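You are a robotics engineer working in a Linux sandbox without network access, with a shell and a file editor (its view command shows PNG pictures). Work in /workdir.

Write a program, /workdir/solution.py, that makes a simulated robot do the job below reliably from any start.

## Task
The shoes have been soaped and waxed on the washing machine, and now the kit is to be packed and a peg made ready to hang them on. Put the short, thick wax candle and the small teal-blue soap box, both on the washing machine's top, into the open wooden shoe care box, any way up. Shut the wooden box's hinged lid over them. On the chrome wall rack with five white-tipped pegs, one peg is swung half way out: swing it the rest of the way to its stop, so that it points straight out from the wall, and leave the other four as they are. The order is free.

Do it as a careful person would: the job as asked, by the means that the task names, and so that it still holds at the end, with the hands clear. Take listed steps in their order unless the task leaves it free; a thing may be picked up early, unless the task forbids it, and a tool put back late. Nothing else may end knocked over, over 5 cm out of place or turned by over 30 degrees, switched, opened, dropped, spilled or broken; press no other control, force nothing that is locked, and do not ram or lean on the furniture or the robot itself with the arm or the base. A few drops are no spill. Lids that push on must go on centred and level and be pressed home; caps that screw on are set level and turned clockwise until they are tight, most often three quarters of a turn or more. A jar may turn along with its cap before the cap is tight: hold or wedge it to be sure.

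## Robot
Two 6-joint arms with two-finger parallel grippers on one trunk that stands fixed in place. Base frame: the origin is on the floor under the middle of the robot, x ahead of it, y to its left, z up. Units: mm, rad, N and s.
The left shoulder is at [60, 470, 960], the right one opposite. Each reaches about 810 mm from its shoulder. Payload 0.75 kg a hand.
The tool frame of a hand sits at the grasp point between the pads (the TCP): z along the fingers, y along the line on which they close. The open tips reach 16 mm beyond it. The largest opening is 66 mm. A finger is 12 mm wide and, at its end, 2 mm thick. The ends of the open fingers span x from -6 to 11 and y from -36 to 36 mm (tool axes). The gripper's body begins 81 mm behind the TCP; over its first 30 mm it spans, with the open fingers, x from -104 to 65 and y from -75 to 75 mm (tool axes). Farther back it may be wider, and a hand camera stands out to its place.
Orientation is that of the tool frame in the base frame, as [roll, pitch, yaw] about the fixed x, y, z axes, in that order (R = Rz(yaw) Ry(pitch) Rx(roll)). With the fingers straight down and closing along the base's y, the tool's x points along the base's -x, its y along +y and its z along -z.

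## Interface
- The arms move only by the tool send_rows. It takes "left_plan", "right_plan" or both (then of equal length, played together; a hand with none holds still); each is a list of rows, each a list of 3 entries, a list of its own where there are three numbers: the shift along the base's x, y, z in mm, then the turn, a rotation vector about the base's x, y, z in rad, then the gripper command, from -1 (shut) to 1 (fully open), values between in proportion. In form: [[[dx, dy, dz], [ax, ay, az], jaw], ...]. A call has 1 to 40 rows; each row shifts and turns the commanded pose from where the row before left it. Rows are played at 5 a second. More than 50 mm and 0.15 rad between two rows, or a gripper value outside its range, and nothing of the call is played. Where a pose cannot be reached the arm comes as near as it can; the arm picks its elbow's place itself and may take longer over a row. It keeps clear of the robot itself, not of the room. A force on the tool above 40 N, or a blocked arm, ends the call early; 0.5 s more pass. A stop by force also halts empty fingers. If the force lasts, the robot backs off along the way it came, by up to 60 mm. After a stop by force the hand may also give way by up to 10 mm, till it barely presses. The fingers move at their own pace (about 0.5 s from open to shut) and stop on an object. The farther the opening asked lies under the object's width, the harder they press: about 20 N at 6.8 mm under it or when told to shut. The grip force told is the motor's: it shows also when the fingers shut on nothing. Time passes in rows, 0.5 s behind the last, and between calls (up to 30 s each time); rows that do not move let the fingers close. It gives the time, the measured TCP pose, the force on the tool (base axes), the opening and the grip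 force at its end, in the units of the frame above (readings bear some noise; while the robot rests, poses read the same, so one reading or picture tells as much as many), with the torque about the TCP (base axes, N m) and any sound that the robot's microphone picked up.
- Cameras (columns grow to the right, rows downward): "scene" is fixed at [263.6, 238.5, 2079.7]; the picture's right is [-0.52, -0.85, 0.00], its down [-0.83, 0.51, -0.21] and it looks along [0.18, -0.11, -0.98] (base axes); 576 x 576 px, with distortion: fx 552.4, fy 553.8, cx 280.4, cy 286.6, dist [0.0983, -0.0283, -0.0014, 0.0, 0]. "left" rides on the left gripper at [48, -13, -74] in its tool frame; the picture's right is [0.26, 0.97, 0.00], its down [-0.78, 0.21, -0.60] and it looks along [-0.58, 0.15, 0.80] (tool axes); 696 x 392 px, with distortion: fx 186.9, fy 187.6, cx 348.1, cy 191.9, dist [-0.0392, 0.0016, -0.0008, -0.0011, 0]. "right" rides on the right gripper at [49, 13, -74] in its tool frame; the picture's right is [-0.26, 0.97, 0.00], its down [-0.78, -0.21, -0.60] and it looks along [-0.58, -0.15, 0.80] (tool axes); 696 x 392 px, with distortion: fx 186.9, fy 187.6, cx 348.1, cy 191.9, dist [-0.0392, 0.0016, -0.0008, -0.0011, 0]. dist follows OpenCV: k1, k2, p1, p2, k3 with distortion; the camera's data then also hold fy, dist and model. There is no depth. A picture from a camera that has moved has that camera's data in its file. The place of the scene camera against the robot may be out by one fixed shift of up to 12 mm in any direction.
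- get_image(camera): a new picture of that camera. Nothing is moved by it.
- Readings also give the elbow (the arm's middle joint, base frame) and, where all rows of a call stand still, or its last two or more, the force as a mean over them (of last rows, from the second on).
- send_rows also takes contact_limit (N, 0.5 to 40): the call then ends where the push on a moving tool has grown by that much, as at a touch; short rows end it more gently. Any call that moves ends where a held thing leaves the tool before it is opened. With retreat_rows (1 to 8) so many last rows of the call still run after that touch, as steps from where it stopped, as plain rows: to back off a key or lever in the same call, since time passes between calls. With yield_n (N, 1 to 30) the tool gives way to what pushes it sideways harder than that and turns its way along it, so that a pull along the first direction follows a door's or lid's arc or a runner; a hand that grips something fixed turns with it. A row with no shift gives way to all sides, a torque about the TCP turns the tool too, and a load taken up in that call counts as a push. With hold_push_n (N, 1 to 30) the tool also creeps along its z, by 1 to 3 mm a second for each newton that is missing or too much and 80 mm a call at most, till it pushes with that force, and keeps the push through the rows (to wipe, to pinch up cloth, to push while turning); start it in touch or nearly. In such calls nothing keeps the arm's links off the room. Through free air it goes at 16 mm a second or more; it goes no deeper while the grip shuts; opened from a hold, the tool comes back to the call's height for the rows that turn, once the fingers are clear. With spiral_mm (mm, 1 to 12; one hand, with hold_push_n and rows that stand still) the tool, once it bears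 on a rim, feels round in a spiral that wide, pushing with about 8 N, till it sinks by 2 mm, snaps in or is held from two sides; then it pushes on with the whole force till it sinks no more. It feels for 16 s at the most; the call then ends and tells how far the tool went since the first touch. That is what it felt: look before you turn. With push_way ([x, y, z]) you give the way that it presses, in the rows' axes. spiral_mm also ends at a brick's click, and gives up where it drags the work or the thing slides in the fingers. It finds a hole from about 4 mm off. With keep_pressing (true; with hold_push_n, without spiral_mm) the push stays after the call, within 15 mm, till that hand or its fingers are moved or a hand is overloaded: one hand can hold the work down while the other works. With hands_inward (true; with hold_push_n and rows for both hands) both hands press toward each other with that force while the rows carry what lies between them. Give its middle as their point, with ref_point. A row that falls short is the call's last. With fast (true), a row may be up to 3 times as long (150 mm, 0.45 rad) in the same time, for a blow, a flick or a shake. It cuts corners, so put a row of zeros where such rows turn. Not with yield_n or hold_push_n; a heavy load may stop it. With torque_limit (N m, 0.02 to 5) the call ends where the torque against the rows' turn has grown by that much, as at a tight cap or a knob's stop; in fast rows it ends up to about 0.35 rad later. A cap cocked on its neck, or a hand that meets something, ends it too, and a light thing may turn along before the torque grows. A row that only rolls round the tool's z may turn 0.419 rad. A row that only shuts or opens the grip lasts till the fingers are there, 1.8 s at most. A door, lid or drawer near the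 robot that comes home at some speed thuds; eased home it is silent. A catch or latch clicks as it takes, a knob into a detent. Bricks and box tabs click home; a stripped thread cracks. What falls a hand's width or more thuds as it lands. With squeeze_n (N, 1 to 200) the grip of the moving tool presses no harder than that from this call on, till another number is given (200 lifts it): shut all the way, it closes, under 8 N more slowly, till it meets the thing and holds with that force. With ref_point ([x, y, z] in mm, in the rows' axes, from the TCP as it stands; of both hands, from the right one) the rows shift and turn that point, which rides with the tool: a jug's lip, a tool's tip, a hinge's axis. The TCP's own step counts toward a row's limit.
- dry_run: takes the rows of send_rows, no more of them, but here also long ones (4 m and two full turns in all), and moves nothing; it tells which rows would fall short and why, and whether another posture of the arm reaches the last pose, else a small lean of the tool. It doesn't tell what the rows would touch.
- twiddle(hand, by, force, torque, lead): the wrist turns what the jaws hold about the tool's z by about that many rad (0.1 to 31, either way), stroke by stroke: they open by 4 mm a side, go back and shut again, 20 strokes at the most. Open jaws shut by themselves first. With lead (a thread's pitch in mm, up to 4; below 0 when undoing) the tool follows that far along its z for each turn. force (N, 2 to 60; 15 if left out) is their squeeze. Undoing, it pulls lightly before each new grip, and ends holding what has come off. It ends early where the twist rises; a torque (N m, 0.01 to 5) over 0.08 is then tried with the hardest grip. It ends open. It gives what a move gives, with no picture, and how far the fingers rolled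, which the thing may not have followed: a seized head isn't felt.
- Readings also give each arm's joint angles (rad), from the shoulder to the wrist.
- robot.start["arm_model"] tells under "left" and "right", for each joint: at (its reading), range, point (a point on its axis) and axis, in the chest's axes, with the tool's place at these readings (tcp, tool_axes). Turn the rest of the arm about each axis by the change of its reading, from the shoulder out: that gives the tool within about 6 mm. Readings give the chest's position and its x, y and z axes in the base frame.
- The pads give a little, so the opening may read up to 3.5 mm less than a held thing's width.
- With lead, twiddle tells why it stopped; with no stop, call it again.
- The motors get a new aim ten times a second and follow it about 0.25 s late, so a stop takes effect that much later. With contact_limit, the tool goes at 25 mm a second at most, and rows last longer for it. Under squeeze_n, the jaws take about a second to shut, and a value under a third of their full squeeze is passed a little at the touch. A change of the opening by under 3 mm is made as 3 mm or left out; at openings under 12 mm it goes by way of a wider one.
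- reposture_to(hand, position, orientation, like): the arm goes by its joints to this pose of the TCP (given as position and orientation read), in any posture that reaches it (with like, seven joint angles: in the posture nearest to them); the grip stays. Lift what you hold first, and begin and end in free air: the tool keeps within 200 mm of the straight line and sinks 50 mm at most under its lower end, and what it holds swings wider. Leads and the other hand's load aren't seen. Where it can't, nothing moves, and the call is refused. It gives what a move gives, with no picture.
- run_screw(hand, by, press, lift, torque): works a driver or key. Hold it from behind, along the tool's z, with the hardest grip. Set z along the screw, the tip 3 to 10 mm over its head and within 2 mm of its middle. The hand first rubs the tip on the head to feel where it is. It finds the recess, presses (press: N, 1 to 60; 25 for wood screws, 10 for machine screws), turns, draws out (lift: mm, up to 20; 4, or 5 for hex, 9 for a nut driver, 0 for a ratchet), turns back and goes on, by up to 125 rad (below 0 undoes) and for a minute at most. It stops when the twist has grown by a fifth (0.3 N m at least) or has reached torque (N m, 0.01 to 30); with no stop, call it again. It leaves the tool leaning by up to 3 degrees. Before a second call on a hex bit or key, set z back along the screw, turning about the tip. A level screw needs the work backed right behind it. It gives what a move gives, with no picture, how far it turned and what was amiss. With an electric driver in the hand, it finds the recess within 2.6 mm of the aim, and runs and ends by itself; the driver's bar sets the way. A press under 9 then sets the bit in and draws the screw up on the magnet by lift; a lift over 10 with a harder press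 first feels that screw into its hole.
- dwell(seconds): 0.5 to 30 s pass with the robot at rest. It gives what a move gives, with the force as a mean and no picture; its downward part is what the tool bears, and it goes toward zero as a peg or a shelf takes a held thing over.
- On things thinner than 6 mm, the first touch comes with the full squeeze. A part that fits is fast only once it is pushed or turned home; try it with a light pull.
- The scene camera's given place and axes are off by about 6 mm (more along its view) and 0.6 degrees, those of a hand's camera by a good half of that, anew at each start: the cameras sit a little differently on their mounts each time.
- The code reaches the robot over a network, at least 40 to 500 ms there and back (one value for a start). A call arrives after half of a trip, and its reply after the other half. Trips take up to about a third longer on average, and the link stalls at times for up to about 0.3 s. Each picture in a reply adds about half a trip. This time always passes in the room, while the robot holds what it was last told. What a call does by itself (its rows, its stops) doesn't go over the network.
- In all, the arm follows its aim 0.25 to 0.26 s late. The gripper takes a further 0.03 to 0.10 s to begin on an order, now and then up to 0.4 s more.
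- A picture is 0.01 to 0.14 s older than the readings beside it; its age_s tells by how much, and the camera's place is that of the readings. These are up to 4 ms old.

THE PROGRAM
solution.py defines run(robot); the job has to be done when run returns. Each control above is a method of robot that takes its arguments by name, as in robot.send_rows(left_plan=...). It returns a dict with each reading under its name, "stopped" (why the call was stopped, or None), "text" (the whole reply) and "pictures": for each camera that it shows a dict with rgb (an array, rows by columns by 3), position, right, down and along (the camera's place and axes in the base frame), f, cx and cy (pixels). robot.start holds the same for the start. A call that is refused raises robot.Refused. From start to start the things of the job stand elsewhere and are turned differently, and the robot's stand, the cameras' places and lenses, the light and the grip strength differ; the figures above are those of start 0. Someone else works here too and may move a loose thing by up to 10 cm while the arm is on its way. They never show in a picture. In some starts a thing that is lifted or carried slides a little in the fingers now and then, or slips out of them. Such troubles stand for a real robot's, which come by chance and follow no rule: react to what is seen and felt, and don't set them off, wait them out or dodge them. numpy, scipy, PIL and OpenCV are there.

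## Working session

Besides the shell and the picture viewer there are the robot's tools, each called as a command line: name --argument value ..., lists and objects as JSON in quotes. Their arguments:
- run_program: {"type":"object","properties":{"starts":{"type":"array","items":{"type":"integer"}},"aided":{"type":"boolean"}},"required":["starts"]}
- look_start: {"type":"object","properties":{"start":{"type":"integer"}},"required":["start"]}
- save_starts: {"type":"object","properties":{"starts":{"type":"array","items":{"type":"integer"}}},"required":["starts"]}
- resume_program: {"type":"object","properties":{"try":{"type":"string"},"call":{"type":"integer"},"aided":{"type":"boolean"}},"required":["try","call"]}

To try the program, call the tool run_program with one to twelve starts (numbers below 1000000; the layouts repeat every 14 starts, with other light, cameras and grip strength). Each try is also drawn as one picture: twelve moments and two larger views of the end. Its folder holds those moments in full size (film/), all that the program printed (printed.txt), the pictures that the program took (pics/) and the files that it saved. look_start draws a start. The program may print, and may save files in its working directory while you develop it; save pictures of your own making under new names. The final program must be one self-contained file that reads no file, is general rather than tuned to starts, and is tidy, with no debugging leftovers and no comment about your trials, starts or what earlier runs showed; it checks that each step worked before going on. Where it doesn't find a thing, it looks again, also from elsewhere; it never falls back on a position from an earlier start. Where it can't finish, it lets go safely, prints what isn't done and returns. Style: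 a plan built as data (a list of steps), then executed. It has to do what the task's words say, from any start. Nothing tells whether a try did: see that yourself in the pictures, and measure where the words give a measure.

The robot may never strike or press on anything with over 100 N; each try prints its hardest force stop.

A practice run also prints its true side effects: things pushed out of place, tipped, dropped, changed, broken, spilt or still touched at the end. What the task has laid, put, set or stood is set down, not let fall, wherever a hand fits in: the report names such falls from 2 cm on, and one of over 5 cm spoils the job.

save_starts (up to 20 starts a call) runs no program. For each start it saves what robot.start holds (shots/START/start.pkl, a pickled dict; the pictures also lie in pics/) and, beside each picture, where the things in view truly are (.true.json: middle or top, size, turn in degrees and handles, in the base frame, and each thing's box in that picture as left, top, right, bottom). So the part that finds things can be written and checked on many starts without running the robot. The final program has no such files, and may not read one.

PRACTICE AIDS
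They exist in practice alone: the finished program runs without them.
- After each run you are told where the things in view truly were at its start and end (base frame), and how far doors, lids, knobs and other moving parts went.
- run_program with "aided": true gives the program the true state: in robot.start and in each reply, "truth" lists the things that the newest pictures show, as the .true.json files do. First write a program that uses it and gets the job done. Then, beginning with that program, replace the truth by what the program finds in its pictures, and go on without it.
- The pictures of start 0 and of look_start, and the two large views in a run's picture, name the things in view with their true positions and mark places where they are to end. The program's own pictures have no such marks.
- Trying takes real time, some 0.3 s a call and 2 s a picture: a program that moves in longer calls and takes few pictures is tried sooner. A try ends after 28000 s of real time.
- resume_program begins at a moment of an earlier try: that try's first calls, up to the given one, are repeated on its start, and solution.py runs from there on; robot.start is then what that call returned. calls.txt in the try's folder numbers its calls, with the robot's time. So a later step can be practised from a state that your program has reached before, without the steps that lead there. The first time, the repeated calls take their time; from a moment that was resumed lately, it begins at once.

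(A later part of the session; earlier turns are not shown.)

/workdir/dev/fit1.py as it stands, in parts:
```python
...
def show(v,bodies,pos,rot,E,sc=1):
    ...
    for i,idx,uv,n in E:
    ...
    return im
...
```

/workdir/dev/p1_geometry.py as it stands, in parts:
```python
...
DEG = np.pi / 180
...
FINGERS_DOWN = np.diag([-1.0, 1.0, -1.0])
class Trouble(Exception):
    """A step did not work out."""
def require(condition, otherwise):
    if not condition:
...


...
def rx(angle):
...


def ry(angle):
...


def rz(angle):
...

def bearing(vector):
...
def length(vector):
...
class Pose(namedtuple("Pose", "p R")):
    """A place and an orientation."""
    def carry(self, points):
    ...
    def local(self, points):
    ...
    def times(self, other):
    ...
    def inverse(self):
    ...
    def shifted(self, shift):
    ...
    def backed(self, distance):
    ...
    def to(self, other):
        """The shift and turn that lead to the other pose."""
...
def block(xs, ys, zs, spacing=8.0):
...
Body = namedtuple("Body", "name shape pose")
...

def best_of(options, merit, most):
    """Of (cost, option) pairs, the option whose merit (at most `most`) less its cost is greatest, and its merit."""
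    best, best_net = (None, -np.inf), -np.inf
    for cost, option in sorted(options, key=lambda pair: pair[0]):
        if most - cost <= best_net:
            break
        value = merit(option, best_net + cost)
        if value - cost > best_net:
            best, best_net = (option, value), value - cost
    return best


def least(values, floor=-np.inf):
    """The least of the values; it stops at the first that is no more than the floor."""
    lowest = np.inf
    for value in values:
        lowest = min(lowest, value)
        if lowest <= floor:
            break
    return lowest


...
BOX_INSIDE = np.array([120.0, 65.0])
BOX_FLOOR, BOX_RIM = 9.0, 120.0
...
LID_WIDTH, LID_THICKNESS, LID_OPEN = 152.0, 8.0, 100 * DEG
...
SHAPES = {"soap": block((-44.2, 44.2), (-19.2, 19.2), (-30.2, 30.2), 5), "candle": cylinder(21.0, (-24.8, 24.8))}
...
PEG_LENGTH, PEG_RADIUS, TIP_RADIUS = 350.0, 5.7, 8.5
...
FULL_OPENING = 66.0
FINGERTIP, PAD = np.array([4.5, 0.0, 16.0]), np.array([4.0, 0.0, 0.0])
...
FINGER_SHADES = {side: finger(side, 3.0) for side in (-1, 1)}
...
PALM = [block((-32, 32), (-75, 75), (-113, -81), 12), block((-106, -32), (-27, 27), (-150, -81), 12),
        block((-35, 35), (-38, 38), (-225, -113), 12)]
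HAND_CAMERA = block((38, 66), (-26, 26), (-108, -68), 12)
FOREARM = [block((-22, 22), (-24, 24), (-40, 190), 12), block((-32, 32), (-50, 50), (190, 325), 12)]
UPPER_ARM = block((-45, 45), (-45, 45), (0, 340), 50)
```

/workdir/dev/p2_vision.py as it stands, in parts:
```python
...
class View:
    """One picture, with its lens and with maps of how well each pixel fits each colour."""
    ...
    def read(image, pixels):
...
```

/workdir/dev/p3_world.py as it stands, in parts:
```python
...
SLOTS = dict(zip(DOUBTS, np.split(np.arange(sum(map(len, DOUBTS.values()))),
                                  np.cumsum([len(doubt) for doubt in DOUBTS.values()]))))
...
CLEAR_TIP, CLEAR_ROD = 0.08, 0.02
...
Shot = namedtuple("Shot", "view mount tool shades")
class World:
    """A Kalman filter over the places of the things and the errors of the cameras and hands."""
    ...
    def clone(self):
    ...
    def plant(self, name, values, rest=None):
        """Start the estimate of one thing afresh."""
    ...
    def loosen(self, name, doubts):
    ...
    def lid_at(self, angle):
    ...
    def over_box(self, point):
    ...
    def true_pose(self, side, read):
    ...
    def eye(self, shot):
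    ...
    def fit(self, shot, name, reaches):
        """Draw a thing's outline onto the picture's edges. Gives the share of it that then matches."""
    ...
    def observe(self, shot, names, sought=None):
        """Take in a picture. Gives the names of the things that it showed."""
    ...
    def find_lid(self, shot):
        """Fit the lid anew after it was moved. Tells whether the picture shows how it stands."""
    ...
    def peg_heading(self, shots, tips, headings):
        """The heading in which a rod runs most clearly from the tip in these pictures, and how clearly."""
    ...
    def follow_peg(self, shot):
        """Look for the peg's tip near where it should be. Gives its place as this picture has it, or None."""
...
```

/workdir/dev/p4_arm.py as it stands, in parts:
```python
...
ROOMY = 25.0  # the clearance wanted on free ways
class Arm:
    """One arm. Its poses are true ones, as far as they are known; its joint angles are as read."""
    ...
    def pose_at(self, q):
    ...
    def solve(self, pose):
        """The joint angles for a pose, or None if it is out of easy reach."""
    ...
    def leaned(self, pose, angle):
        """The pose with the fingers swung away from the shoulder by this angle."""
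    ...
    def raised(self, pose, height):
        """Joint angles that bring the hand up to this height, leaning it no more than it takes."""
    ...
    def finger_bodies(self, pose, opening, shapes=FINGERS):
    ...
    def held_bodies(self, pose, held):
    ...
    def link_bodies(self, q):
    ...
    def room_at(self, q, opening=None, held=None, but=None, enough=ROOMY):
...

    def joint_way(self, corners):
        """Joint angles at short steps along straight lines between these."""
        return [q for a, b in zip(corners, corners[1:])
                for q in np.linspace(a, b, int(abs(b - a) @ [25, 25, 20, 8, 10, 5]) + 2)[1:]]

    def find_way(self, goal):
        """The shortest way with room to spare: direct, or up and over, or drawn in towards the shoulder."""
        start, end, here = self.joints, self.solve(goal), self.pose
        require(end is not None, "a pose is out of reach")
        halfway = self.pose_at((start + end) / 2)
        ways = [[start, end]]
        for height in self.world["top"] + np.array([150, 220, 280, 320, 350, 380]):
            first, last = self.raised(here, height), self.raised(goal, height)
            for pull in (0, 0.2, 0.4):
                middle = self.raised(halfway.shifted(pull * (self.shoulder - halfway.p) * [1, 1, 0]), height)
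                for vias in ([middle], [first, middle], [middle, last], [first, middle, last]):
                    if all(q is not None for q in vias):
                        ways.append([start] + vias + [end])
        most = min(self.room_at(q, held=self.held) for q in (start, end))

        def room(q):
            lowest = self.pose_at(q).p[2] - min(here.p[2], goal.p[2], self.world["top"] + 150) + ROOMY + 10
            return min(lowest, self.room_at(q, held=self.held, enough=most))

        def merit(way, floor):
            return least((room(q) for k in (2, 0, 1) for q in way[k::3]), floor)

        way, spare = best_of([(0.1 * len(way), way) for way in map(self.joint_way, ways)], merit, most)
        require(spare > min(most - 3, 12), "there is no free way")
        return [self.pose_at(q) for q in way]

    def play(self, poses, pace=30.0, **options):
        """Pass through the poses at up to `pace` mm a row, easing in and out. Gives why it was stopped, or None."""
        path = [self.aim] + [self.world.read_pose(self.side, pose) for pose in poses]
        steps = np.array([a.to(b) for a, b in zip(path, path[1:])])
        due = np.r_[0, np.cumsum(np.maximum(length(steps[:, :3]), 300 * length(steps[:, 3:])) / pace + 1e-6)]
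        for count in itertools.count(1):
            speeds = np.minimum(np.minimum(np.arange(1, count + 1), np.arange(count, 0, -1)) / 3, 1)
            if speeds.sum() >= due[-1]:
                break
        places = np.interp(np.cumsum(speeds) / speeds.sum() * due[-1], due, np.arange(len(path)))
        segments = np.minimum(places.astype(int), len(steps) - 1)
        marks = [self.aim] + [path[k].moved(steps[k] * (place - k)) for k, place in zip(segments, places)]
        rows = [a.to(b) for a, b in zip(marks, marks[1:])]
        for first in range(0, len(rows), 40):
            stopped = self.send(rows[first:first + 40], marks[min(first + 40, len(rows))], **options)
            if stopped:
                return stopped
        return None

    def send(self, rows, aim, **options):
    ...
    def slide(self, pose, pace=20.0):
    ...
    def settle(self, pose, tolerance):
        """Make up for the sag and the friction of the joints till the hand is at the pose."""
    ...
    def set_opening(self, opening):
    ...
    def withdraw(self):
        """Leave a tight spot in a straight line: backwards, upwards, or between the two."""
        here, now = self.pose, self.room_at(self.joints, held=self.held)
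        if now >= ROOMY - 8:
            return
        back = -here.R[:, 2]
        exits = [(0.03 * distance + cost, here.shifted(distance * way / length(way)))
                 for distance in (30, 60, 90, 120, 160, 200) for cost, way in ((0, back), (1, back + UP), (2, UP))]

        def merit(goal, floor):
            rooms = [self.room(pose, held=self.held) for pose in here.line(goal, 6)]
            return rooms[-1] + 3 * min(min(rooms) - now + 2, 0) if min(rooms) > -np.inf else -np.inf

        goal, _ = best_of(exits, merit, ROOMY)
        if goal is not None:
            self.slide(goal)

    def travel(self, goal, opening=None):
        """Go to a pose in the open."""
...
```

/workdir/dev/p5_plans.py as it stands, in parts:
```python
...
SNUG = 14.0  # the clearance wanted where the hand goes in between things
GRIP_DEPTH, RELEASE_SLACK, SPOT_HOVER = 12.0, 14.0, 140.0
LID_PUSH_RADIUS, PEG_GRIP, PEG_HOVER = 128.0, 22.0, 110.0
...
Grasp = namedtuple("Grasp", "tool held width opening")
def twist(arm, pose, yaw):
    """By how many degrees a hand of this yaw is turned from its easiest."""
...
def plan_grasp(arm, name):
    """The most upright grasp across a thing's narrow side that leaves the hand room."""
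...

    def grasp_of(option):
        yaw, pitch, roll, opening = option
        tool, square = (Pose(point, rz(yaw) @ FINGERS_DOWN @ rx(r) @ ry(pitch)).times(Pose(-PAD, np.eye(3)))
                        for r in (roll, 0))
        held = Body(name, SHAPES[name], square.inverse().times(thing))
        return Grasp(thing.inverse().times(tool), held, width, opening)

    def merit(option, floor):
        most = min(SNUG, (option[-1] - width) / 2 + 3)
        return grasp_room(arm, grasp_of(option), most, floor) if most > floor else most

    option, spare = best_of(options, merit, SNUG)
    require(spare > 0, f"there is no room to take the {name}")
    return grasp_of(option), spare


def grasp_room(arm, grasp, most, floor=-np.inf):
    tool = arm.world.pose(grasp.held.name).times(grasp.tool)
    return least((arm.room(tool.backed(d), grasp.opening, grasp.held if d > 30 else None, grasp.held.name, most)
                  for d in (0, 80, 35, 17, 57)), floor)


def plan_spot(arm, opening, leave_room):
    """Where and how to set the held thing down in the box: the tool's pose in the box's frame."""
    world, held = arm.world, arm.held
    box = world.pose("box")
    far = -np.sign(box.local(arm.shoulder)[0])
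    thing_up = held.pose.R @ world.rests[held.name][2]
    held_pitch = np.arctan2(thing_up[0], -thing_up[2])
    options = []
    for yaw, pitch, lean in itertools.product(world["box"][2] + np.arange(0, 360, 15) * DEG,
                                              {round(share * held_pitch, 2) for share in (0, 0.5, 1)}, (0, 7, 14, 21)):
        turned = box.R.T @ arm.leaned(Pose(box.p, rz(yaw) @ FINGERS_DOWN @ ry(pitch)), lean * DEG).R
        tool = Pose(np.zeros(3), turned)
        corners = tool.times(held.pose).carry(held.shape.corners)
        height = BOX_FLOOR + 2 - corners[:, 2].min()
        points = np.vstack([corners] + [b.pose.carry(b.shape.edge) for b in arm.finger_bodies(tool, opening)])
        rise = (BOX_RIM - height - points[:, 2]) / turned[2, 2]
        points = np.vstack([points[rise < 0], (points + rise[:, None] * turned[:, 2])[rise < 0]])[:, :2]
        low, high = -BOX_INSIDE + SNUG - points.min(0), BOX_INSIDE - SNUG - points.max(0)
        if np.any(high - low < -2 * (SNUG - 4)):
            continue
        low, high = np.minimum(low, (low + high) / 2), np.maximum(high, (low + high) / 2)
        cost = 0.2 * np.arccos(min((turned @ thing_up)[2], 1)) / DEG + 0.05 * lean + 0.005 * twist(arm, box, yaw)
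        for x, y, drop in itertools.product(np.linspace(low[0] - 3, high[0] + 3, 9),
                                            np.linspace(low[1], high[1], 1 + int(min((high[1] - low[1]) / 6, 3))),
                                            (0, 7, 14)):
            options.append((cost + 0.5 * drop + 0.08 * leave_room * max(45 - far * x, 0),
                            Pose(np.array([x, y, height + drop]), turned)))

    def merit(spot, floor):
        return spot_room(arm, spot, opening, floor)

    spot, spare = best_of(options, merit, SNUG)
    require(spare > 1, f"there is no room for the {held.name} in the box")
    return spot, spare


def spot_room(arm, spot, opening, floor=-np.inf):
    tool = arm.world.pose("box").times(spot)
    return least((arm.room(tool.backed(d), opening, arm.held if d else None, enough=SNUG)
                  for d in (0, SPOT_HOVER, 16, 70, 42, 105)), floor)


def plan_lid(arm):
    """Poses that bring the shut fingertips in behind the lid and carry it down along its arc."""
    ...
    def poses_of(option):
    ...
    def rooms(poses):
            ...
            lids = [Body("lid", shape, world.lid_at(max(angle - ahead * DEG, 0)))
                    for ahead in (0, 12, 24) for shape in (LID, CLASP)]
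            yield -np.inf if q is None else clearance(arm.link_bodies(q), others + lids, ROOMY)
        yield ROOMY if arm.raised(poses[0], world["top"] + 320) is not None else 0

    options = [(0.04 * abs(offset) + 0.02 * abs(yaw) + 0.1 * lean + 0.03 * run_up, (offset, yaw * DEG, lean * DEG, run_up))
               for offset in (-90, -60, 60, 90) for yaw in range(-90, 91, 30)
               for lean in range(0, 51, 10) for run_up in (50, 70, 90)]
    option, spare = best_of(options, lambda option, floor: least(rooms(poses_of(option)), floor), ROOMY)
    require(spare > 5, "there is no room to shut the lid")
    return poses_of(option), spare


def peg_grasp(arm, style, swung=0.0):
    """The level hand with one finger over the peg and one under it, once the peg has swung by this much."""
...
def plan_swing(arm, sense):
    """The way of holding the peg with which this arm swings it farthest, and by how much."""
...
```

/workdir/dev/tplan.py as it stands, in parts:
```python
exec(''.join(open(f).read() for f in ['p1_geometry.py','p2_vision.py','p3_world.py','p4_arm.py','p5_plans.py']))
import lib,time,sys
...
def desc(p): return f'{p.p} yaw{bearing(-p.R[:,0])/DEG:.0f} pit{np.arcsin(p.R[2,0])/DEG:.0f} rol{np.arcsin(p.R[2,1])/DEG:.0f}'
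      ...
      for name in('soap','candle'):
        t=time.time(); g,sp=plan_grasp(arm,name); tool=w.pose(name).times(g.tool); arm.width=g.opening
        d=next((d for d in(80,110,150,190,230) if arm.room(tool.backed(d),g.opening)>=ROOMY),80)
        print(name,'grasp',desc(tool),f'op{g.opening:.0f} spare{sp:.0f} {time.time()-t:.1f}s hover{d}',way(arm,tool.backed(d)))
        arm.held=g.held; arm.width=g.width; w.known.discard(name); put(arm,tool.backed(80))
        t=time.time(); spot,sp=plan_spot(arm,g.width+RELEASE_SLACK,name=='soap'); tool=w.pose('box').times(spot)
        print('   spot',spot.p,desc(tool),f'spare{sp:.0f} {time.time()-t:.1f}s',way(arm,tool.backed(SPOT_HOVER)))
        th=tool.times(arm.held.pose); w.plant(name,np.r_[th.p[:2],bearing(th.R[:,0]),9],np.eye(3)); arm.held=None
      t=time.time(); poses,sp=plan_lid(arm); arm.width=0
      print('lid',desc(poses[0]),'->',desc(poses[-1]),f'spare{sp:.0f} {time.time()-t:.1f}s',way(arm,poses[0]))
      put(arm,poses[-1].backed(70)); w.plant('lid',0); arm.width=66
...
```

View /tmp/a.png

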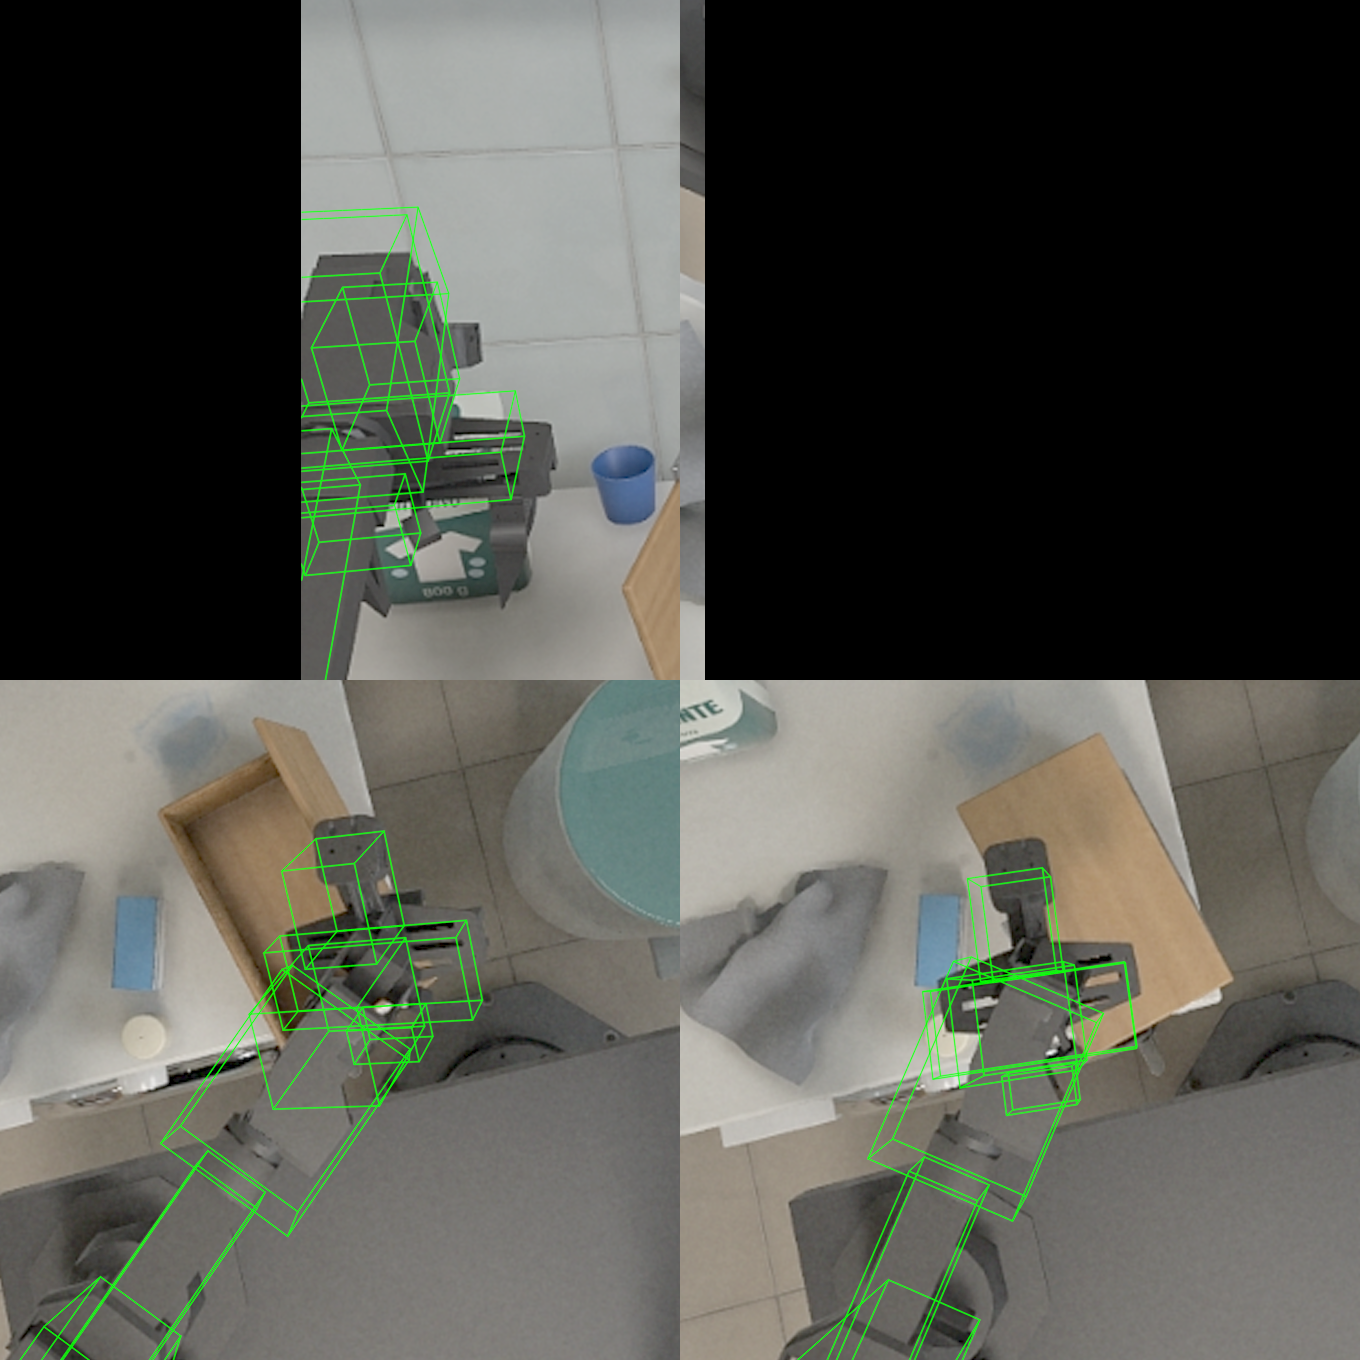

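```bash
cd /workdir/dev; python3 - <<'E'
s=open('p1_geometry.py').read()
s=s.replace("HAND_CAMERA = block((38, 66), (-26, 26), (-108, -68), 12)","HAND_CAMERA = block((32, 65), (-26, 26), (-108, -74), 12)")
s=s.replace("FOREARM = [block((-22, 22), (-24, 24), (-40, 190), 12), block((-32, 32), (-50, 50), (190, 325), 12)]","FOREARM = [block((-20, 20), (-24, 24), (-40, 200), 12), block((-23, 23), (-39, 39), (200, 320), 12)]")
s=s.replace("block((-35, 35), (-38, 38), (-225, -113), 12)]","block((-30, 30), (-38, 38), (-220, -113), 12)]")
old=s[s.index("def best_of("):s.index("def least(")]
s=s.replace(old,'''def best_of(options, merit, most, needed):
    """Of (cost, option) pairs, the option with the greatest merit less cost. Merit must exceed what is needed."""
    best, best_net = None, -np.inf
    for cost, option in sorted(options, key=lambda pair: pair[0]):
        floor = max(best_net + cost, needed)
        if floor >= most:
            break
        value = merit(option, floor)
        if value > floor:
            best, best_net = option, value - cost
    return best


''')
open('p1_geometry.py','w').write(s)

s=open('p4_arm.py').read()
old=s[s.index("    def joint_way("):s.index("    def play(")]
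s=s.replace(old,'''    def find_way(self, goal):
        """The shortest way with room to spare: direct, or by one or two poses higher up or nearer the shoulder."""
        start, end, here = self.joints, self.solve(goal), self.pose
        require(end is not None, "a pose is out of reach")
        most = min(self.room_at(q, held=self.held) for q in (start, end))
        lowest = min(here.p[2], goal.p[2], self.world["top"] + 150)
        vias = [self.solve(pose.backed(distance)) for pose in (here, goal) for distance in (50, 100)]
        for pose, pull, height in itertools.product(map(self.pose_at, np.linspace(start, end, 4)),
                                                    (0, 0.2, 0.4), (200, 270, 320, 360, 400)):
            vias.append(self.raised(pose.shifted(pull * (self.shoulder - pose.p) * [1, 1, 0]), self.world["top"] + height))
        stops = np.unique([q for q in vias if q is not None] + [end], axis=0)
        stops = np.vstack([start, end, stops[stops.shape[0] * [True]]])
        counts = (abs(stops[:, None] - stops) @ [25, 25, 20, 8, 10, 5]).astype(int) + 1
        leg_rooms = {}

        def leg(a, b):
            return np.linspace(stops[a], stops[b], counts[a, b] + 1)[1:]

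        def room(q):
            return min(self.pose_at(q).p[2] - lowest + ROOMY + 10, self.room_at(q, held=self.held, enough=most))

        def leg_room(a, b, floor):
            if (a, b) not in leg_rooms:
                leg_rooms[a, b] = least((room(q) for k in (0, 4, 2, 6, 1, 3, 5, 7) for q in leg(a, b)[::-1][k::8]), floor)
            return leg_rooms[a, b]

        def merit(way, floor):
            legs = list(zip(way, way[1:]))
            return least((leg_room(a, b, floor) for a, b in legs[::2] + legs[1::2]), floor)

        ways = [(0, 1)] + [(0, *between, 1) for k in (1, 2) for between in itertools.permutations(range(2, len(stops)), k)]
        way = best_of([(0.1 * counts[way[:-1], way[1:]].sum() + len(way), way) for way in ways],
                      merit, most, min(most - 4, 10))
        require(way, "there is no free way")
        return [self.pose_at(q) for a, b in zip(way, way[1:]) for q in leg(a, b)]

''').replace('''        stops = np.unique([q for q in vias if q is not None] + [end], axis=0)
        stops = np.vstack([start, end, stops[stops.shape[0] * [True]]])
''','''        stops = np.array([start, end] + list({tuple(q) for q in vias if q is not None}))
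''')
s=s.replace("goal, _ = best_of(exits, merit, ROOMY)","goal = best_of(exits, merit, ROOMY, now)")
open('p4_arm.py','w').write(s)

s=open('p5_plans.py').read()
old=s[s.index("    def grasp_of(option):"):s.index("def grasp_room(")]
s=s.replace(old,'''    def grasp_of(option):
        yaw, pitch, roll, opening = option
        tool, square = (Pose(point, rz(yaw) @ FINGERS_DOWN @ rx(r) @ ry(pitch)).times(Pose(-PAD, np.eye(3)))
                        for r in (roll, 0))
        between = tool.local(thing.carry(SHAPES[name].edge))
        between = between[between[:, 2] < FINGERTIP[2], 1]
        tool = tool.shifted(tool.R[:, 1] * (between.max() + between.min()) / 2)
        held = Body(name, SHAPES[name], square.inverse().times(thing))
        return Grasp(thing.inverse().times(tool), held, width, opening), (opening - np.ptp(between)) / 2

    def merit(option, floor):
        grasp, play = grasp_of(option)
        most = min(SNUG, play + 3)
        return grasp_room(arm, grasp, most, floor) if most > floor else most

    option = best_of(options, merit, SNUG, 0)
    require(option, f"there is no room to take the {name}")
    return grasp_of(option)[0]


''')
old=s[s.index("    options = []\n    for yaw, pitch, lean"):s.index("def spot_room(")]
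s=s.replace(old,'''    options = []
    for yaw, pitch, along, across in itertools.product(
            np.add.outer([0, 90, 180, 270], [-20, 0, 20]).ravel() * DEG,
            {round(share * held_pitch, 2) for share in (0, 0.5, 1)}, (0, 8, 16, 24), (-7, 0, 7)):
        tool = Pose(np.zeros(3), ry(-far * along * DEG) @ rx(across * DEG) @ rz(yaw) @ FINGERS_DOWN @ ry(pitch))
        corners = tool.times(held.pose).carry(held.shape.corners)
        height = BOX_FLOOR + 2 - corners[:, 2].min()
        points = np.vstack([corners] + [b.pose.carry(b.shape.edge) for b in arm.finger_bodies(tool, opening)])
        points = points[points[:, 2] < BOX_RIM - height]
        at_rim = points + np.outer((BOX_RIM - height - points[:, 2]) / tool.R[2, 2], tool.R[:, 2])
        swept = np.vstack([points, at_rim])[:, :2]
        low, high = -BOX_INSIDE + SNUG - swept.min(0), BOX_INSIDE - SNUG - swept.max(0)
        if np.any(high - low < -2 * (SNUG - 4)):
            continue
        low, high = np.minimum(low, (low + high) / 2), np.maximum(high, (low + high) / 2)
        cost = (0.15 * np.arccos(min((tool.R @ thing_up)[2], 1)) / DEG + 0.05 * np.arccos(-tool.R[2, 2]) / DEG
                + 0.005 * twist(arm, box, world["box"][2] + yaw))
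        for x, y, drop in itertools.product(np.r_[low[0] - 5, np.linspace(low[0], high[0], 7), high[0] + 5],
                                            np.linspace(low[1], high[1], 1 + int(min((high[1] - low[1]) / 6, 3))),
                                            (0, 6, 13)):
            options.append((cost + 0.4 * drop + 0.15 * leave_room * max(45 - far * x, 0),
                            Pose(np.array([x, y, height + drop]), tool.R)))

    spot = best_of(options, lambda spot, floor: spot_room(arm, spot, opening, floor), SNUG, 1)
    require(spot, f"there is no room for the {held.name} in the box")
    return spot


''')
s=s.replace('''    option, spare = best_of(options, lambda option, floor: least(rooms(poses_of(option)), floor), ROOMY)
    require(spare > 5, "there is no room to shut the lid")
    return poses_of(option), spare''','''    option = best_of(options, lambda option, floor: least(rooms(poses_of(option)), floor), ROOMY, 5)
    require(option, "there is no room to shut the lid")
    return poses_of(option)''')
s=s.replace("RELEASE_SLACK, SPOT_HOVER = 12.0, 14.0, 140.0","RELEASE_SLACK, SPOT_HOVER = 12.0, 11.0, 140.0")
open('p5_plans.py','w').write(s)
s=open('tplan.py').read()
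s=s.replace("g,sp=plan_grasp(arm,name);","g=plan_grasp(arm,name); sp=grasp_room(arm,g,25);").replace("spot,sp=plan_spot(arm,g.width+RELEASE_SLACK,name=='soap');","spot=plan_spot(arm,g.width+RELEASE_SLACK,name=='soap'); sp=spot_room(arm,spot,g.width+RELEASE_SLACK);").replace("poses,sp=plan_lid(arm);","poses=plan_lid(arm);").replace("print('lid',desc(poses[0]),'->',desc(poses[-1]),f'spare{sp:.0f} {time.time()-t:.1f}s',way(arm,poses[0]))","print('   lid',way(arm,poses[0]),end=' ')").replace("print('   spot',spot.p,desc(tool),","print('   spot',spot.p,desc(tool)[16:],").replace("desc(tool),f'op","desc(tool)[16:],f'op")
open('tplan.py','w').write(s)
E
export OMP_NUM_THREADS=1 OPENBLAS_NUM_THREADS=1; (python3 tplan.py 0 2 3 4 5 6  > /tmp/t1 2>&1 & python3 tplan.py 8 10 11 13 > /tmp/t2 2>&1; wait; cat /tmp/t1 /tmp/t2)
```

```text
== 0
soap grasp  yaw-3 pit-10 rol-18 op66 spare11 0.1s hover80 way(27,25,zmax1151,0.1s)
   spot [-53.  -8.  67.]  yaw86 pit2 rol-0 spare14 0.5s way(69,17,zmax1120,0.1s)
candle grasp  yaw-15 pit-20 rol0 op66 spare19 0.2s hover80 way(79,18,zmax1089,0.2s)
   spot [ 34. -32.  53.]  yaw86 pit-7 rol0 spare14 1.7s way(65,25,zmax1065,0.1s)
   lid way(45,25,zmax1210,0.1s) peg [19. 90.] 58 0.3s way(44,25,zmax1165,0.1s)
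== 2
soap grasp  yaw106 pit0 rol0 op66 spare16 0.0s hover80 way(61,25,zmax1158,0.1s)
   spot [-35. -11.  59.]  yaw90 pit0 rol0 spare14 0.2s way(26,20,zmax1120,0.2s)
candle grasp  yaw90 pit10 rol0 op66 spare16 0.2s hover80 way(51,21,zmax1250,0.1s)
   spot [ 51. -26.  52.]  yaw90 pit0 rol0 spare13 3.3s way(32,25,zmax1050,0.1s)
   lid way(44,25,zmax1250,0.1s) peg [14. 90.] 52 0.3s way(44,25,zmax1168,0.1s)
== 3
soap grasp  yaw-11 pit0 rol-24 op66 spare15 0.2s hover80 way(38,25,zmax1155,0.1s)
   spot [25. -3. 66.]  yaw-96 pit7 rol8 spare14 0.7s way(73,25,zmax1210,0.6s)
candle grasp  yaw75 pit10 rol0 op66 spare15 0.3s hover230 way(77,25,zmax1250,0.4s)
   spot [-51. -26.  52.]  yaw-97 pit0 rol0 spare13 3.1s way(83,16,zmax1120,0.8s)
   lid way(36,25,zmax1250,0.1s) peg [14. 90.] 52 0.3s way(71,25,zmax1182,0.1s)
== 4
soap grasp  yaw-0 pit0 rol-24 op53 spare6 0.3s hover80 way(29,25,zmax1152,0.1s)
   spot [-46.   7.  71.]  yaw162 pit16 rol7 spare9 1.2s way(61,9,zmax1054,0.1s)
candle grasp  yaw-75 pit0 rol0 op66 spare25 0.0s hover80 way(52,13,zmax1053,0.1s)
   spot [ 51. -25.  55.]  yaw72 pit0 rol0 spare14 1.1s way(55,25,zmax1056,0.1s)
   lid way(35,24,zmax1210,0.2s) peg [14. 90.] 52 0.3s way(62,25,zmax1172,0.1s)
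== 5
soap grasp  yaw-6 pit0 rol-24 op66 spare8 0.2s hover80 way(27,25,zmax1152,0.1s)
   spot [-53. -11.  59.]  yaw90 pit0 rol0 spare14 0.1s way(50,25,zmax1120,0.2s)
candle grasp  yaw-75 pit-20 rol0 op66 spare18 0.4s hover80 way(77,25,zmax1120,0.2s)
   spot [ 34. -32.  53.]  yaw90 pit-7 rol0 spare14 1.6s way(70,25,zmax1050,0.1s)
   lid way(52,25,zmax1250,0.1s) peg [19. 90.] 58 0.3s way(38,25,zmax1165,0.1s)
== 6
soap grasp  yaw-74 pit-10 rol0 op66 spare22 0.0s hover80 way(34,25,zmax1153,0.1s)
   spot [-60. -10.  67.]  yaw90 pit-3 rol-8 spare14 0.5s way(62,25,zmax1058,0.3s)
candle grasp  yaw-30 pit0 rol0 op66 spare25 0.0s hover80 way(59,25,zmax1055,0.1s)
   spot [ 17. -30.  51.]  yaw90 pit-7 rol0 spare14 0.6s way(57,25,zmax1050,0.1s)
   lid way(46,25,zmax1250,0.1s) peg [24. 90.] 58 0.3s way(41,25,zmax1165,0.1s)
== 8
soap grasp  yaw-0 pit0 rol-30 op66 spare17 0.3s hover80 way(32,25,zmax1151,0.1s)
   spot [ 35. -11.  59.]  yaw-106 pit0 rol0 spare14 0.1s way(81,21,zmax1250,0.8s)
candle grasp  yaw54 pit19 rol-18 op66 spare14 3.3s hover80 way(104,21,zmax1250,0.9s)
   spot [-51. -22.  54.]  yaw-106 pit0 rol0 spare14 2.1s way(89,25,zmax1120,0.8s)
   lid way(46,25,zmax1210,0.3s) peg [19. 90.] 58 0.3s way(48,25,zmax1165,0.1s)
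== 10
soap grasp  yaw-13 pit0 rol-24 op66 spare11 0.1s hover80 way(34,25,zmax1154,0.1s)
   spot [-53. -11.  59.]  yaw93 pit0 rol0 spare14 0.1s way(49,25,zmax1120,0.2s)
candle grasp  yaw-30 pit0 rol0 op66 spare25 0.0s hover80 way(62,25,zmax1049,0.1s)
   spot [ 34. -30.  51.]  yaw93 pit-7 rol0 spare14 1.0s way(56,25,zmax1050,0.1s)
   lid way(43,25,zmax1250,0.2s) peg [14. 90.] 52 0.3s way(39,25,zmax1167,0.1s)
== 11
soap grasp  yaw-22 pit-20 rol-6 op66 spare14 0.1s hover150 way(22,25,zmax1152,0.1s)
   spot [ 53. -10.  72.]  yaw-93 pit0 rol0 spare13 0.6s way(95,15,zmax1250,0.9s)
candle grasp  yaw90 pit20 rol0 op66 spare10 1.7s hover110 way(81,22,zmax1172,0.6s)
   spot [-34. -22.  54.]  yaw-93 pit0 rol0 spare14 2.1s way(92,23,zmax1250,1.3s)
   lid way(43,25,zmax1210,0.2s) peg [19. 90.] 58 0.3s way(49,25,zmax1165,0.1s)
== 13
soap grasp  yaw4 pit0 rol-24 op66 spare10 0.2s hover80 way(27,25,zmax1151,0.1s)
   spot [-53. -11.  59.]  yaw90 pit0 rol0 spare14 0.1s way(54,25,zmax1120,0.1s)
candle grasp  yaw-75 pit-20 rol0 op66 spare20 0.4s hover80 way(76,25,zmax1120,0.2s)
   spot [ 34. -32.  53.]  yaw90 pit-7 rol0 spare14 1.6s way(70,25,zmax1050,0.1s)
   lid way(52,25,zmax1210,0.1s) peg [19. 90.] 58 0.3s way(38,25,zmax1165,0.1s)
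```

```bash
cd /workdir/dev; cat > p6_job.py <<'E'


# ---------------------------------------------------------------- the job

THINGS = ("soap", "candle")
# High poses from which the left hand overlooks the work: x, y, z, yaw and lean. The right hand's mirror them.
LOOKOUTS = [(320, 350, 1215, -35, 25), (300, 260, 1240, -15, 40), (400, 330, 1160, -90, 0), (360, 220, 1190, -30, 5),
            (380, 400, 1080, 0, 0), (490, 380, 1130, -90, 10), (390, 120, 1170, 60, 25), (330, 470, 1100, -60, 0)]
LID_PRESS, LID_SHUT = 7.0, 4 * DEG
PEG_STEP, PEG_STALL = 1.5 * DEG, 10.0


class Job:
    """The steps of the job. Each one checks its own result and raises Trouble if that is not as it should be."""

    def __init__(self, robot):
        self.robot, self.world = robot, World()
        self.arms = {side: Arm(robot, self.world, side) for side in ("left", "right")}
        self.arm = self.arms["left"]
        self.seen, self.taken_from, self.swing_sense = set(), None, 1

    # ---- looking

    def shoot(self, camera, picture=None):
        view = View(camera, picture or self.robot.get_image(camera=camera)["pictures"][camera])
        if camera == "scene":
            bodies = [body for arm in self.arms.values() for body in arm.link_bodies(arm.joints)
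                      + arm.finger_bodies(arm.pose, arm.width, FINGER_SHADES) + arm.held_bodies(arm.pose, arm.held)]
            return Shot(view, None, None, lambda world: bodies)
        arm = self.arms[camera]
        tool, width, held = view.given.times(arm.given_mount.inverse()), arm.width, arm.held

        def shades(world):
            pose = world.true_pose(camera, tool)
            return arm.finger_bodies(pose, width, FINGER_SHADES) + arm.held_bodies(pose, held)

        return Shot(view, arm.mount, tool, shades)

    def look(self, camera=None, sought=None, picture=None):
        shot = self.shoot(camera or self.arm.side, picture)
        loose = [name for name in THINGS if not (self.arm.held and self.arm.held.name == name)]
        self.seen = self.world.observe(shot, ["box"] + loose * bool(self.world["lid"] > 60 * DEG), sought)
        return shot

    def sees(self, name, camera=None):
        self.look(camera, sought=name)
        return name in self.seen

    def lookouts(self):
        """Take the hand to one lookout after another."""
        arm = self.arm
        for x, y, z, yaw, lean in LOOKOUTS:
            pose = arm.leaned(Pose(np.array([x, -arm.sense * y, z], float), rz(-arm.sense * yaw * DEG) @ FINGERS_DOWN),
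                              lean * DEG)
            q = arm.raised(pose, z)
            if q is not None and arm.room_at(q, FULL_OPENING, arm.held) >= ROOMY:
                arm.travel(arm.pose_at(q), None if arm.held else FULL_OPENING)
                yield

    def locate(self, name):
        """Look for a thing from here, from above and from the lookouts. Tells whether it was found."""
        return (self.sees(name) or self.sees(name, "scene")
                or any(self.sees(name) for _ in self.lookouts()) or self.sees(name, "scene"))

    def find_box(self):
        if not self.world.known:
            self.look("scene", picture=self.robot.start["pictures"]["scene"])
        if "box" in self.world.known:
            self.use(min(self.arms.values(), key=lambda arm: length(arm.shoulder - self.world.pose("box").p)))
        require(self.locate("box"), "the wooden box is nowhere to be seen")

    def find_peg(self):
        shots = [self.shoot("scene")]
        for _ in self.lookouts():
            shot = self.look()
            if any(self.world.find_peg([earlier, shot]) for earlier in shots):
                self.swing_sense = -np.sign(self.world["peg"][3])
                return
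            shots.append(shot)
        raise Trouble("no peg is seen to stand away from the wall")

    # ---- packing

    def pack(self, name):
        if not self.arm.held:
            require(name in self.seen or self.locate(name), f"the {name} is nowhere to be seen")
            if self.is_packed(name):
                return
            self.pick(name)
        self.stow(name)
        self.locate(name)
        require(self.is_packed(name), f"the {name} is not in the box")

    def is_packed(self, name):
        return name in self.world.known and self.world.over_box(self.world.pose(name).p)

    def pick(self, name):
        arm, world = self.arm, self.world

        def tool(distance):
            return world.pose(name).times(grasp.tool).backed(distance)

        def in_line(distance):
            miss = arm.pose.to(tool(distance))
            return length(miss[:3]) < 28 and length(miss[3:]) < 12 * DEG

        for _ in range(4):
            grasp = plan_grasp(arm, name)
            planned_room = grasp_room(arm, grasp, SNUG)
            hover = next((d for d in (80, 110, 150, 190, 230) if arm.room(tool(d), grasp.opening) >= ROOMY), 80)
            arm.travel(tool(hover), grasp.opening)
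            require(self.locate(name), f"the {name} is nowhere to be seen")
            if self.is_packed(name):
                raise Trouble(f"the {name} is in the box already")
            if in_line(hover) and grasp_room(arm, grasp, SNUG) > max(planned_room - 3, 0):
                break
        else:
            raise Trouble(f"the {name} does not stay where it was seen")
        for distance in [80] * (hover > 120) + [40]:
            arm.settle(tool(hover), 6)
            arm.slide(tool(distance))
            require(self.sees(name) and in_line(distance), f"the {name} is no longer under the hand")
            hover = distance
        arm.settle(tool(hover), 3)
        arm.slide(tool(0), 12)
        require(arm.settle(tool(0), 2.5) < 7, f"the hand does not get down over the {name}")
        self.taken_from = tool(0)
        arm.set_opening(0)
        require(-6 < arm.width - grasp.width < 9, f"the fingers did not close on the {name}")
        arm.held = grasp.held
        world.known.discard(name)
        arm.slide(self.taken_from.backed(80), 15)

    def stow(self, name):
        arm, world = self.arm, self.world
        opening = min(arm.width + RELEASE_SLACK + 2, FULL_OPENING)
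        leave_room = not any(map(self.is_packed, THINGS))

        def tool(distance):
            return world.pose("box").times(spot).backed(distance)

        for _ in range(4):
            spot = plan_spot(arm, opening, leave_room)
            planned_room = spot_room(arm, spot, opening)
            arm.travel(tool(SPOT_HOVER))
            require(any([self.sees("box", "scene"), self.sees("box")]) or self.locate("box"), "the wooden box is not seen")
            miss = arm.pose.to(tool(SPOT_HOVER))
            if length(miss[:3]) < 28 and length(miss[3:]) < 12 * DEG and spot_room(arm, spot, opening) > max(planned_room - 4, 0):
                break
        else:
            raise Trouble("the wooden box does not stay where it was seen")
        arm.settle(tool(SPOT_HOVER), 4)
        arm.slide(tool(40))
        arm.settle(tool(40), 3)
        self.set_down(tool(0), opening)
        arm.slide(tool(SPOT_HOVER))

    def set_down(self, tool, opening):
        """Lower the held thing till it stands, and let go of it."""
        arm, world = self.arm, self.world
        name = arm.held.name
        arm.play([tool], 10)
        require(arm.pose.p[2] - tool.p[2] < 22, f"the {name} does not go all the way down")
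        thing, rest = arm.pose.times(arm.held.pose), world.rests[name]
        arm.held = None
        arm.set_opening(opening)
        world.plant(name, np.r_[thing.p[:2], bearing((thing.R @ rest.T)[:, 0]), BOX_FLOOR * world.over_box(thing.p)], rest)

    # ---- the lid

    def shut_lid(self):
        arm, world = self.arm, self.world
        require("box" in self.seen or self.locate("box"), "the wooden box is not seen")
        poses = plan_lid(arm)
        arm.travel(poses[0], 0)
        arm.settle(poses[0], 5)
        if not arm.play(poses[1:], 14):
            arm.send([np.zeros(6)] * 8, arm.aim, hold_push_n=LID_PRESS)
            arm.aim = arm.read
        _, across, up = world.lid_at(0).local(arm.pose.carry(FINGERTIP))
        pressed_to = np.arctan2(up - LID_THICKNESS, -across)
        world.plant("lid", np.clip(pressed_to, 0, world["lid"]))
        arm.slide(arm.pose.backed(70))
        arm.set_opening(FULL_OPENING)
        require(any(world.find_lid(self.shoot(arm.side)) for _ in self.lookouts()), "the lid is not seen")
        require(max(pressed_to, world["lid"]) < LID_SHUT, "the lid is not shut")

    # ---- the peg

    def swing_peg(self):
        at_stop = False
        for _ in self.arms:
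            plans = [(arm, *plan_swing(arm, self.swing_sense)) for arm in self.arms.values()]
            arm, style, span = max(plans, key=lambda plan: plan[2])
            require(span > 2 * PEG_STEP, "neither hand can swing the peg any farther")
            self.use(arm)
            self.take_peg(style)
            at_stop = self.carry_peg(style, span)
            arm.set_opening(FULL_OPENING)
            arm.slide(arm.pose.backed(PEG_HOVER))
            self.see_peg()
            if at_stop:
                break
        require(at_stop and self.swing_sense * self.world["peg"][3] > -3 * DEG, "the peg is not at its stop")

    def see_peg(self):
        """Measure the peg's tip and heading with the hand's camera and the scene camera."""
        world = self.world
        world.loosen("peg", [8, 8, 2, 0])
        shots = [self.shoot("scene"), self.shoot(self.arm.side)]
        sightings = [(shot, tip) for shot, tip in zip(shots, map(world.follow_peg, shots)) if tip is not None]
        if not sightings:
            sense = self.swing_sense
            self.find_peg()
            self.swing_sense = sense
            return
        heading, contrast = world.peg_heading(*zip(*sightings), world["peg"][3] + np.arange(-10, 10.1, 0.5) * DEG)
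        if contrast > CLEAR_ROD and sightings[0][0] is shots[0]:
            world.state[SLOTS["peg"][3]] = heading

    def take_peg(self, style):
        arm, world = self.arm, self.world
        arm.travel(peg_grasp(arm, style).backed(PEG_HOVER), FULL_OPENING)
        self.see_peg()
        for distance in (PEG_HOVER / 2, 0):
            require(length(arm.pose.p - peg_grasp(arm, style).p) < PEG_HOVER + 40, "the peg is not where it was seen")
            require(arm.solve(peg_grasp(arm, style)) is not None, "the peg is out of reach")
            arm.slide(peg_grasp(arm, style).backed(distance))
            arm.settle(peg_grasp(arm, style).backed(distance), 4)
            require(not distance or world.follow_peg(self.shoot(arm.side)) is not None, "the peg's tip is not seen")
        arm.set_opening(0)
        require(PEG_RADIUS < arm.width < 3 * TIP_RADIUS, "the fingers did not close on the peg")

    def carry_peg(self, style, span):
        """Swing the gripped peg: briskly till it is nearly straight, then step by step. Tells whether it met its stop."""
        arm, world, sense = self.arm, self.world, self.swing_sense
        peg = world.pose("peg")
        pivot, start = peg.carry([PEG_LENGTH, 0, 0]), arm.pose.carry(PAD)

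        def swung():
            a, b = start - pivot, arm.pose.carry(PAD) - pivot
            return sense * bearing(rz(-bearing(a)) @ b)

        asked = min(-5 * DEG - sense * world["peg"][3], span)
        arm.play([peg_grasp(arm, style, sense * angle) for angle in np.linspace(0, asked, 20)], 14)
        least_lag, at_stop = np.inf, False
        while asked + PEG_STEP <= span and not at_stop:
            asked += PEG_STEP
            stopped = arm.play([peg_grasp(arm, style, sense * asked)], 10)
            lag = (asked - swung()) * PEG_LENGTH
            least_lag = min(least_lag, lag)
            at_stop = bool(stopped) or lag > least_lag + PEG_STALL or arm.width < PEG_RADIUS
        angle = sense * swung()
        world.plant("peg", np.r_[pivot + rz(angle) @ (peg.p - pivot), world["peg"][3] + angle])
        world.spread[SLOTS["peg"][:3], SLOTS["peg"][:3]] = 25
        if at_stop:
            arm.play([peg_grasp(arm, style)], 10)
        return at_stop

    # ---- the hands

    def use(self, arm):
        if arm is not self.arm:
            self.park()
            self.arm = arm

    def park(self):
        arm = self.arm
        self.let_go()
        if length(arm.read.p - arm.home.p) > 30:
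            arm.travel(self.world.true_pose(arm.side, arm.home), FULL_OPENING)
        require(arm.room_at(arm.joints) >= ROOMY, "the hand is not clear")

    def let_go(self):
        """Put a held thing back where it was taken from."""
        arm = self.arm
        if arm.held:
            arm.travel(self.taken_from.backed(80))
            arm.settle(self.taken_from.backed(80), 4)
            self.set_down(self.taken_from, FULL_OPENING)
            arm.slide(self.taken_from.backed(80))

    def recover(self):
        """After trouble: open an empty hand and draw it back."""
        self.seen = set()
        if not self.arm.held:
            self.arm.set_opening(min(max(self.arm.opening, self.arm.width + 16), FULL_OPENING))
        self.arm.withdraw()

    def attempt(self, action, *arguments):
        try:
            action(self, *arguments)
            return True
        except (Trouble, self.robot.Refused) as trouble:
            print(f"Trouble: {trouble}.")
            return False


Step = namedtuple("Step", "name goal action arguments needs attempts")

PLAN = [
    Step("box found", "find the wooden box", Job.find_box, (), (), 2),
    Step("peg found", "find the peg that is half way out", Job.find_peg, (), (), 2),
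    Step("soap packed", "put the soap box into the wooden box", Job.pack, ("soap",), ("box found",), 6),
    Step("candle packed", "put the candle into the wooden box", Job.pack, ("candle",), ("box found",), 6),
    Step("lid shut", "shut the lid", Job.shut_lid, (), ("soap packed", "candle packed"), 3),
    Step("peg out", "swing the peg out to its stop", Job.swing_peg, (), ("peg found",), 3),
    Step("hands clear", "take the hands clear", Job.park, (), (), 3),
]


def run(robot):
    job, done = Job(robot), set()
    for step in PLAN:
        for _ in range(step.attempts * done.issuperset(step.needs)):
            if job.attempt(step.action, *step.arguments):
                done.add(step.name)
                break
            job.attempt(Job.recover)
        job.attempt(Job.let_go)
    left_undone = [step.goal for step in PLAN if step.name not in done]
    print("Not done: " + "; ".join(left_undone) + "." if left_undone else "All done.")
E
cat > p9_debug.py <<'E'


# ---------------------------------------------------------------- DEBUG
import pickle as _pickle, time as _time, traceback as _tb
np.set_printoptions(precision=1, suppress=True, linewidth=200)
_LOG, _SHOTS, _TRUTH = open("trace.txt", "w"), [], {}
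_NAMES = {"soap": "laundry soap box", "candle": "pillar candle", "box": "shoe care box"}
_T0 = _time.process_time()
def _say(*a): print(*a, file=_LOG, flush=True)
class _Spy:
    def __init__(s, robot): s.r, s.start, s.Refused, s.n = robot, robot.start, robot.Refused, 0; s.note(robot.start)
    def note(s, r):
        for t in r.get("truth") or []: _TRUTH[t["name"]] = t
    def send_rows(s, **k):
        s.n += 1; s.last = s.r.send_rows(**k); return s.last
    def get_image(s, **k):
        s.n += 1; r = s.r.get_image(**k); s.note(r); s.pic = r["pictures"][k["camera"]]; return r
_send = Arm.send
def _send2(self, rows, aim, **o):
    import sys
    f, who = sys._getframe(1), []
    while f and len(who) < 4:
        if f.f_code.co_name not in ("play", "follow", "slide", "attempt", "run", "_run2") and f.f_code.co_filename == __file__: who.append(f.f_code.co_name)
        f = f.f_back
    st = _send(self, rows, aim, **o); r = self.robot.last; m = aim.to(self.read)
    extra = [l for l in r["text"].split("\n") if l and not l.startswith(("left", "right", "chest", "t:"))]
    _say(self.robot.n, f"t{r['t']:.0f}", self.side[0], "<".join(who[:2]), len(rows), self.pose.p.round(0), "lag", m[:3], m[3:] / DEG, "F", np.array(r[self.side + "_force"]).round(0), "w", self.width, st or "", *extra)
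    return st
Arm.send = _send2
_shoot = Job.shoot
def _shoot2(self, camera, picture=None):
    shot = _shoot(self, camera, picture)
    arm = self.arms.get(camera)
    _SHOTS.append(dict(n=self.robot.n, camera=camera, picture=picture or self.robot.pic, world=self.world.clone(), mount=shot.mount, tool=shot.tool, shades=shot.shades(self.world), truth=dict(_TRUTH)))
    return shot
Job.shoot = _shoot2
_look = Job.look
def _look2(self, *a, **k):
    shot = _look(self, *a, **k); w = self.world; s = ""
    _SHOTS[-1]["after"] = w.clone()
    for n in ("box",) + THINGS:
        if n in w.known:
            s += f" {n}{'+' if n in self.seen else '-'}{w.clone().fit(shot, n, (3,)):.2f}"
            s += f"{w[n][:2] - _TRUTH[_NAMES[n]]['centre'][:2]}" if _NAMES[n] in _TRUTH else f"{w[n][:2].round(0)}"
            if n != "box" and w.rests[n][2, 2] < 0.5: s += "LYING"
    _say(self.robot.n, "LOOK", shot.view.camera, f"top{w['top']:.0f} lid{w['lid'] / DEG:.0f}" + s, f"cpu{_time.process_time() - _T0:.0f}")
    return shot
Job.look = _look2
def _wrap(cls, name, show):
    f = getattr(cls, name)
    def g(self, *a, **k):
        r = f(self, *a, **k); _say("  ", name, show(self, r)); return r
    setattr(cls, name, g)
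_wrap(Job, "see_peg", lambda s, r: (s.world["peg"][:3], round(s.world["peg"][3] / DEG, 1), _TRUTH.get("second towel arm", {}).get("now")))
_wrap(Job, "find_peg", lambda s, r: (s.world["peg"][:3], round(s.world["peg"][3] / DEG, 1)))
_wrap(Job, "carry_peg", lambda s, r: (r, s.world["peg"][:3], round(s.world["peg"][3] / DEG, 1)))
_wrap(World, "follow_peg", lambda s, r: r)
_wrap(World, "find_lid", lambda s, r: (r, round(s["lid"] / DEG, 1)))
_attempt = Job.attempt
def _attempt2(self, action, *a):
    r = _attempt(self, action, *a)
    if not r: _say("TROUBLE in", action.__name__, a); print("  at call", self.robot.n)
    return r
Job.attempt = _attempt2
_run = run
def run(robot):
    try: _run(_Spy(robot))
    finally:
        for s in _SHOTS:
            for k in ("world", "after"):
                if k in s: s[k] = s[k].__dict__
            for k in ("mount", "tool"): s[k] = s[k] and tuple(s[k])
            s["shades"] = [(b.name, b.shape.corners, tuple(b.pose)) for b in s["shades"]]
            s["picture"] = {k: v for k, v in s["picture"].items()}
        _pickle.dump(_SHOTS, open("shots.pkl", "wb"))
E
cat > build.sh <<'E'
#!/bin/sh
cd /workdir/dev
cat p1_geometry.py p2_vision.py p3_world.py p4_arm.py p5_plans.py p6_job.py > ../solution.py
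[ "$1" = debug ] && sed 's/ and f.f_code.co_filename == __file__//' p9_debug.py >> ../solution.py
python3 -m py_compile ../solution.py && rm -rf ../__pycache__; wc -l ../solution.py
E
chmod +x build.sh; ./build.sh debug
```

```text
1456 ../solution.py
```

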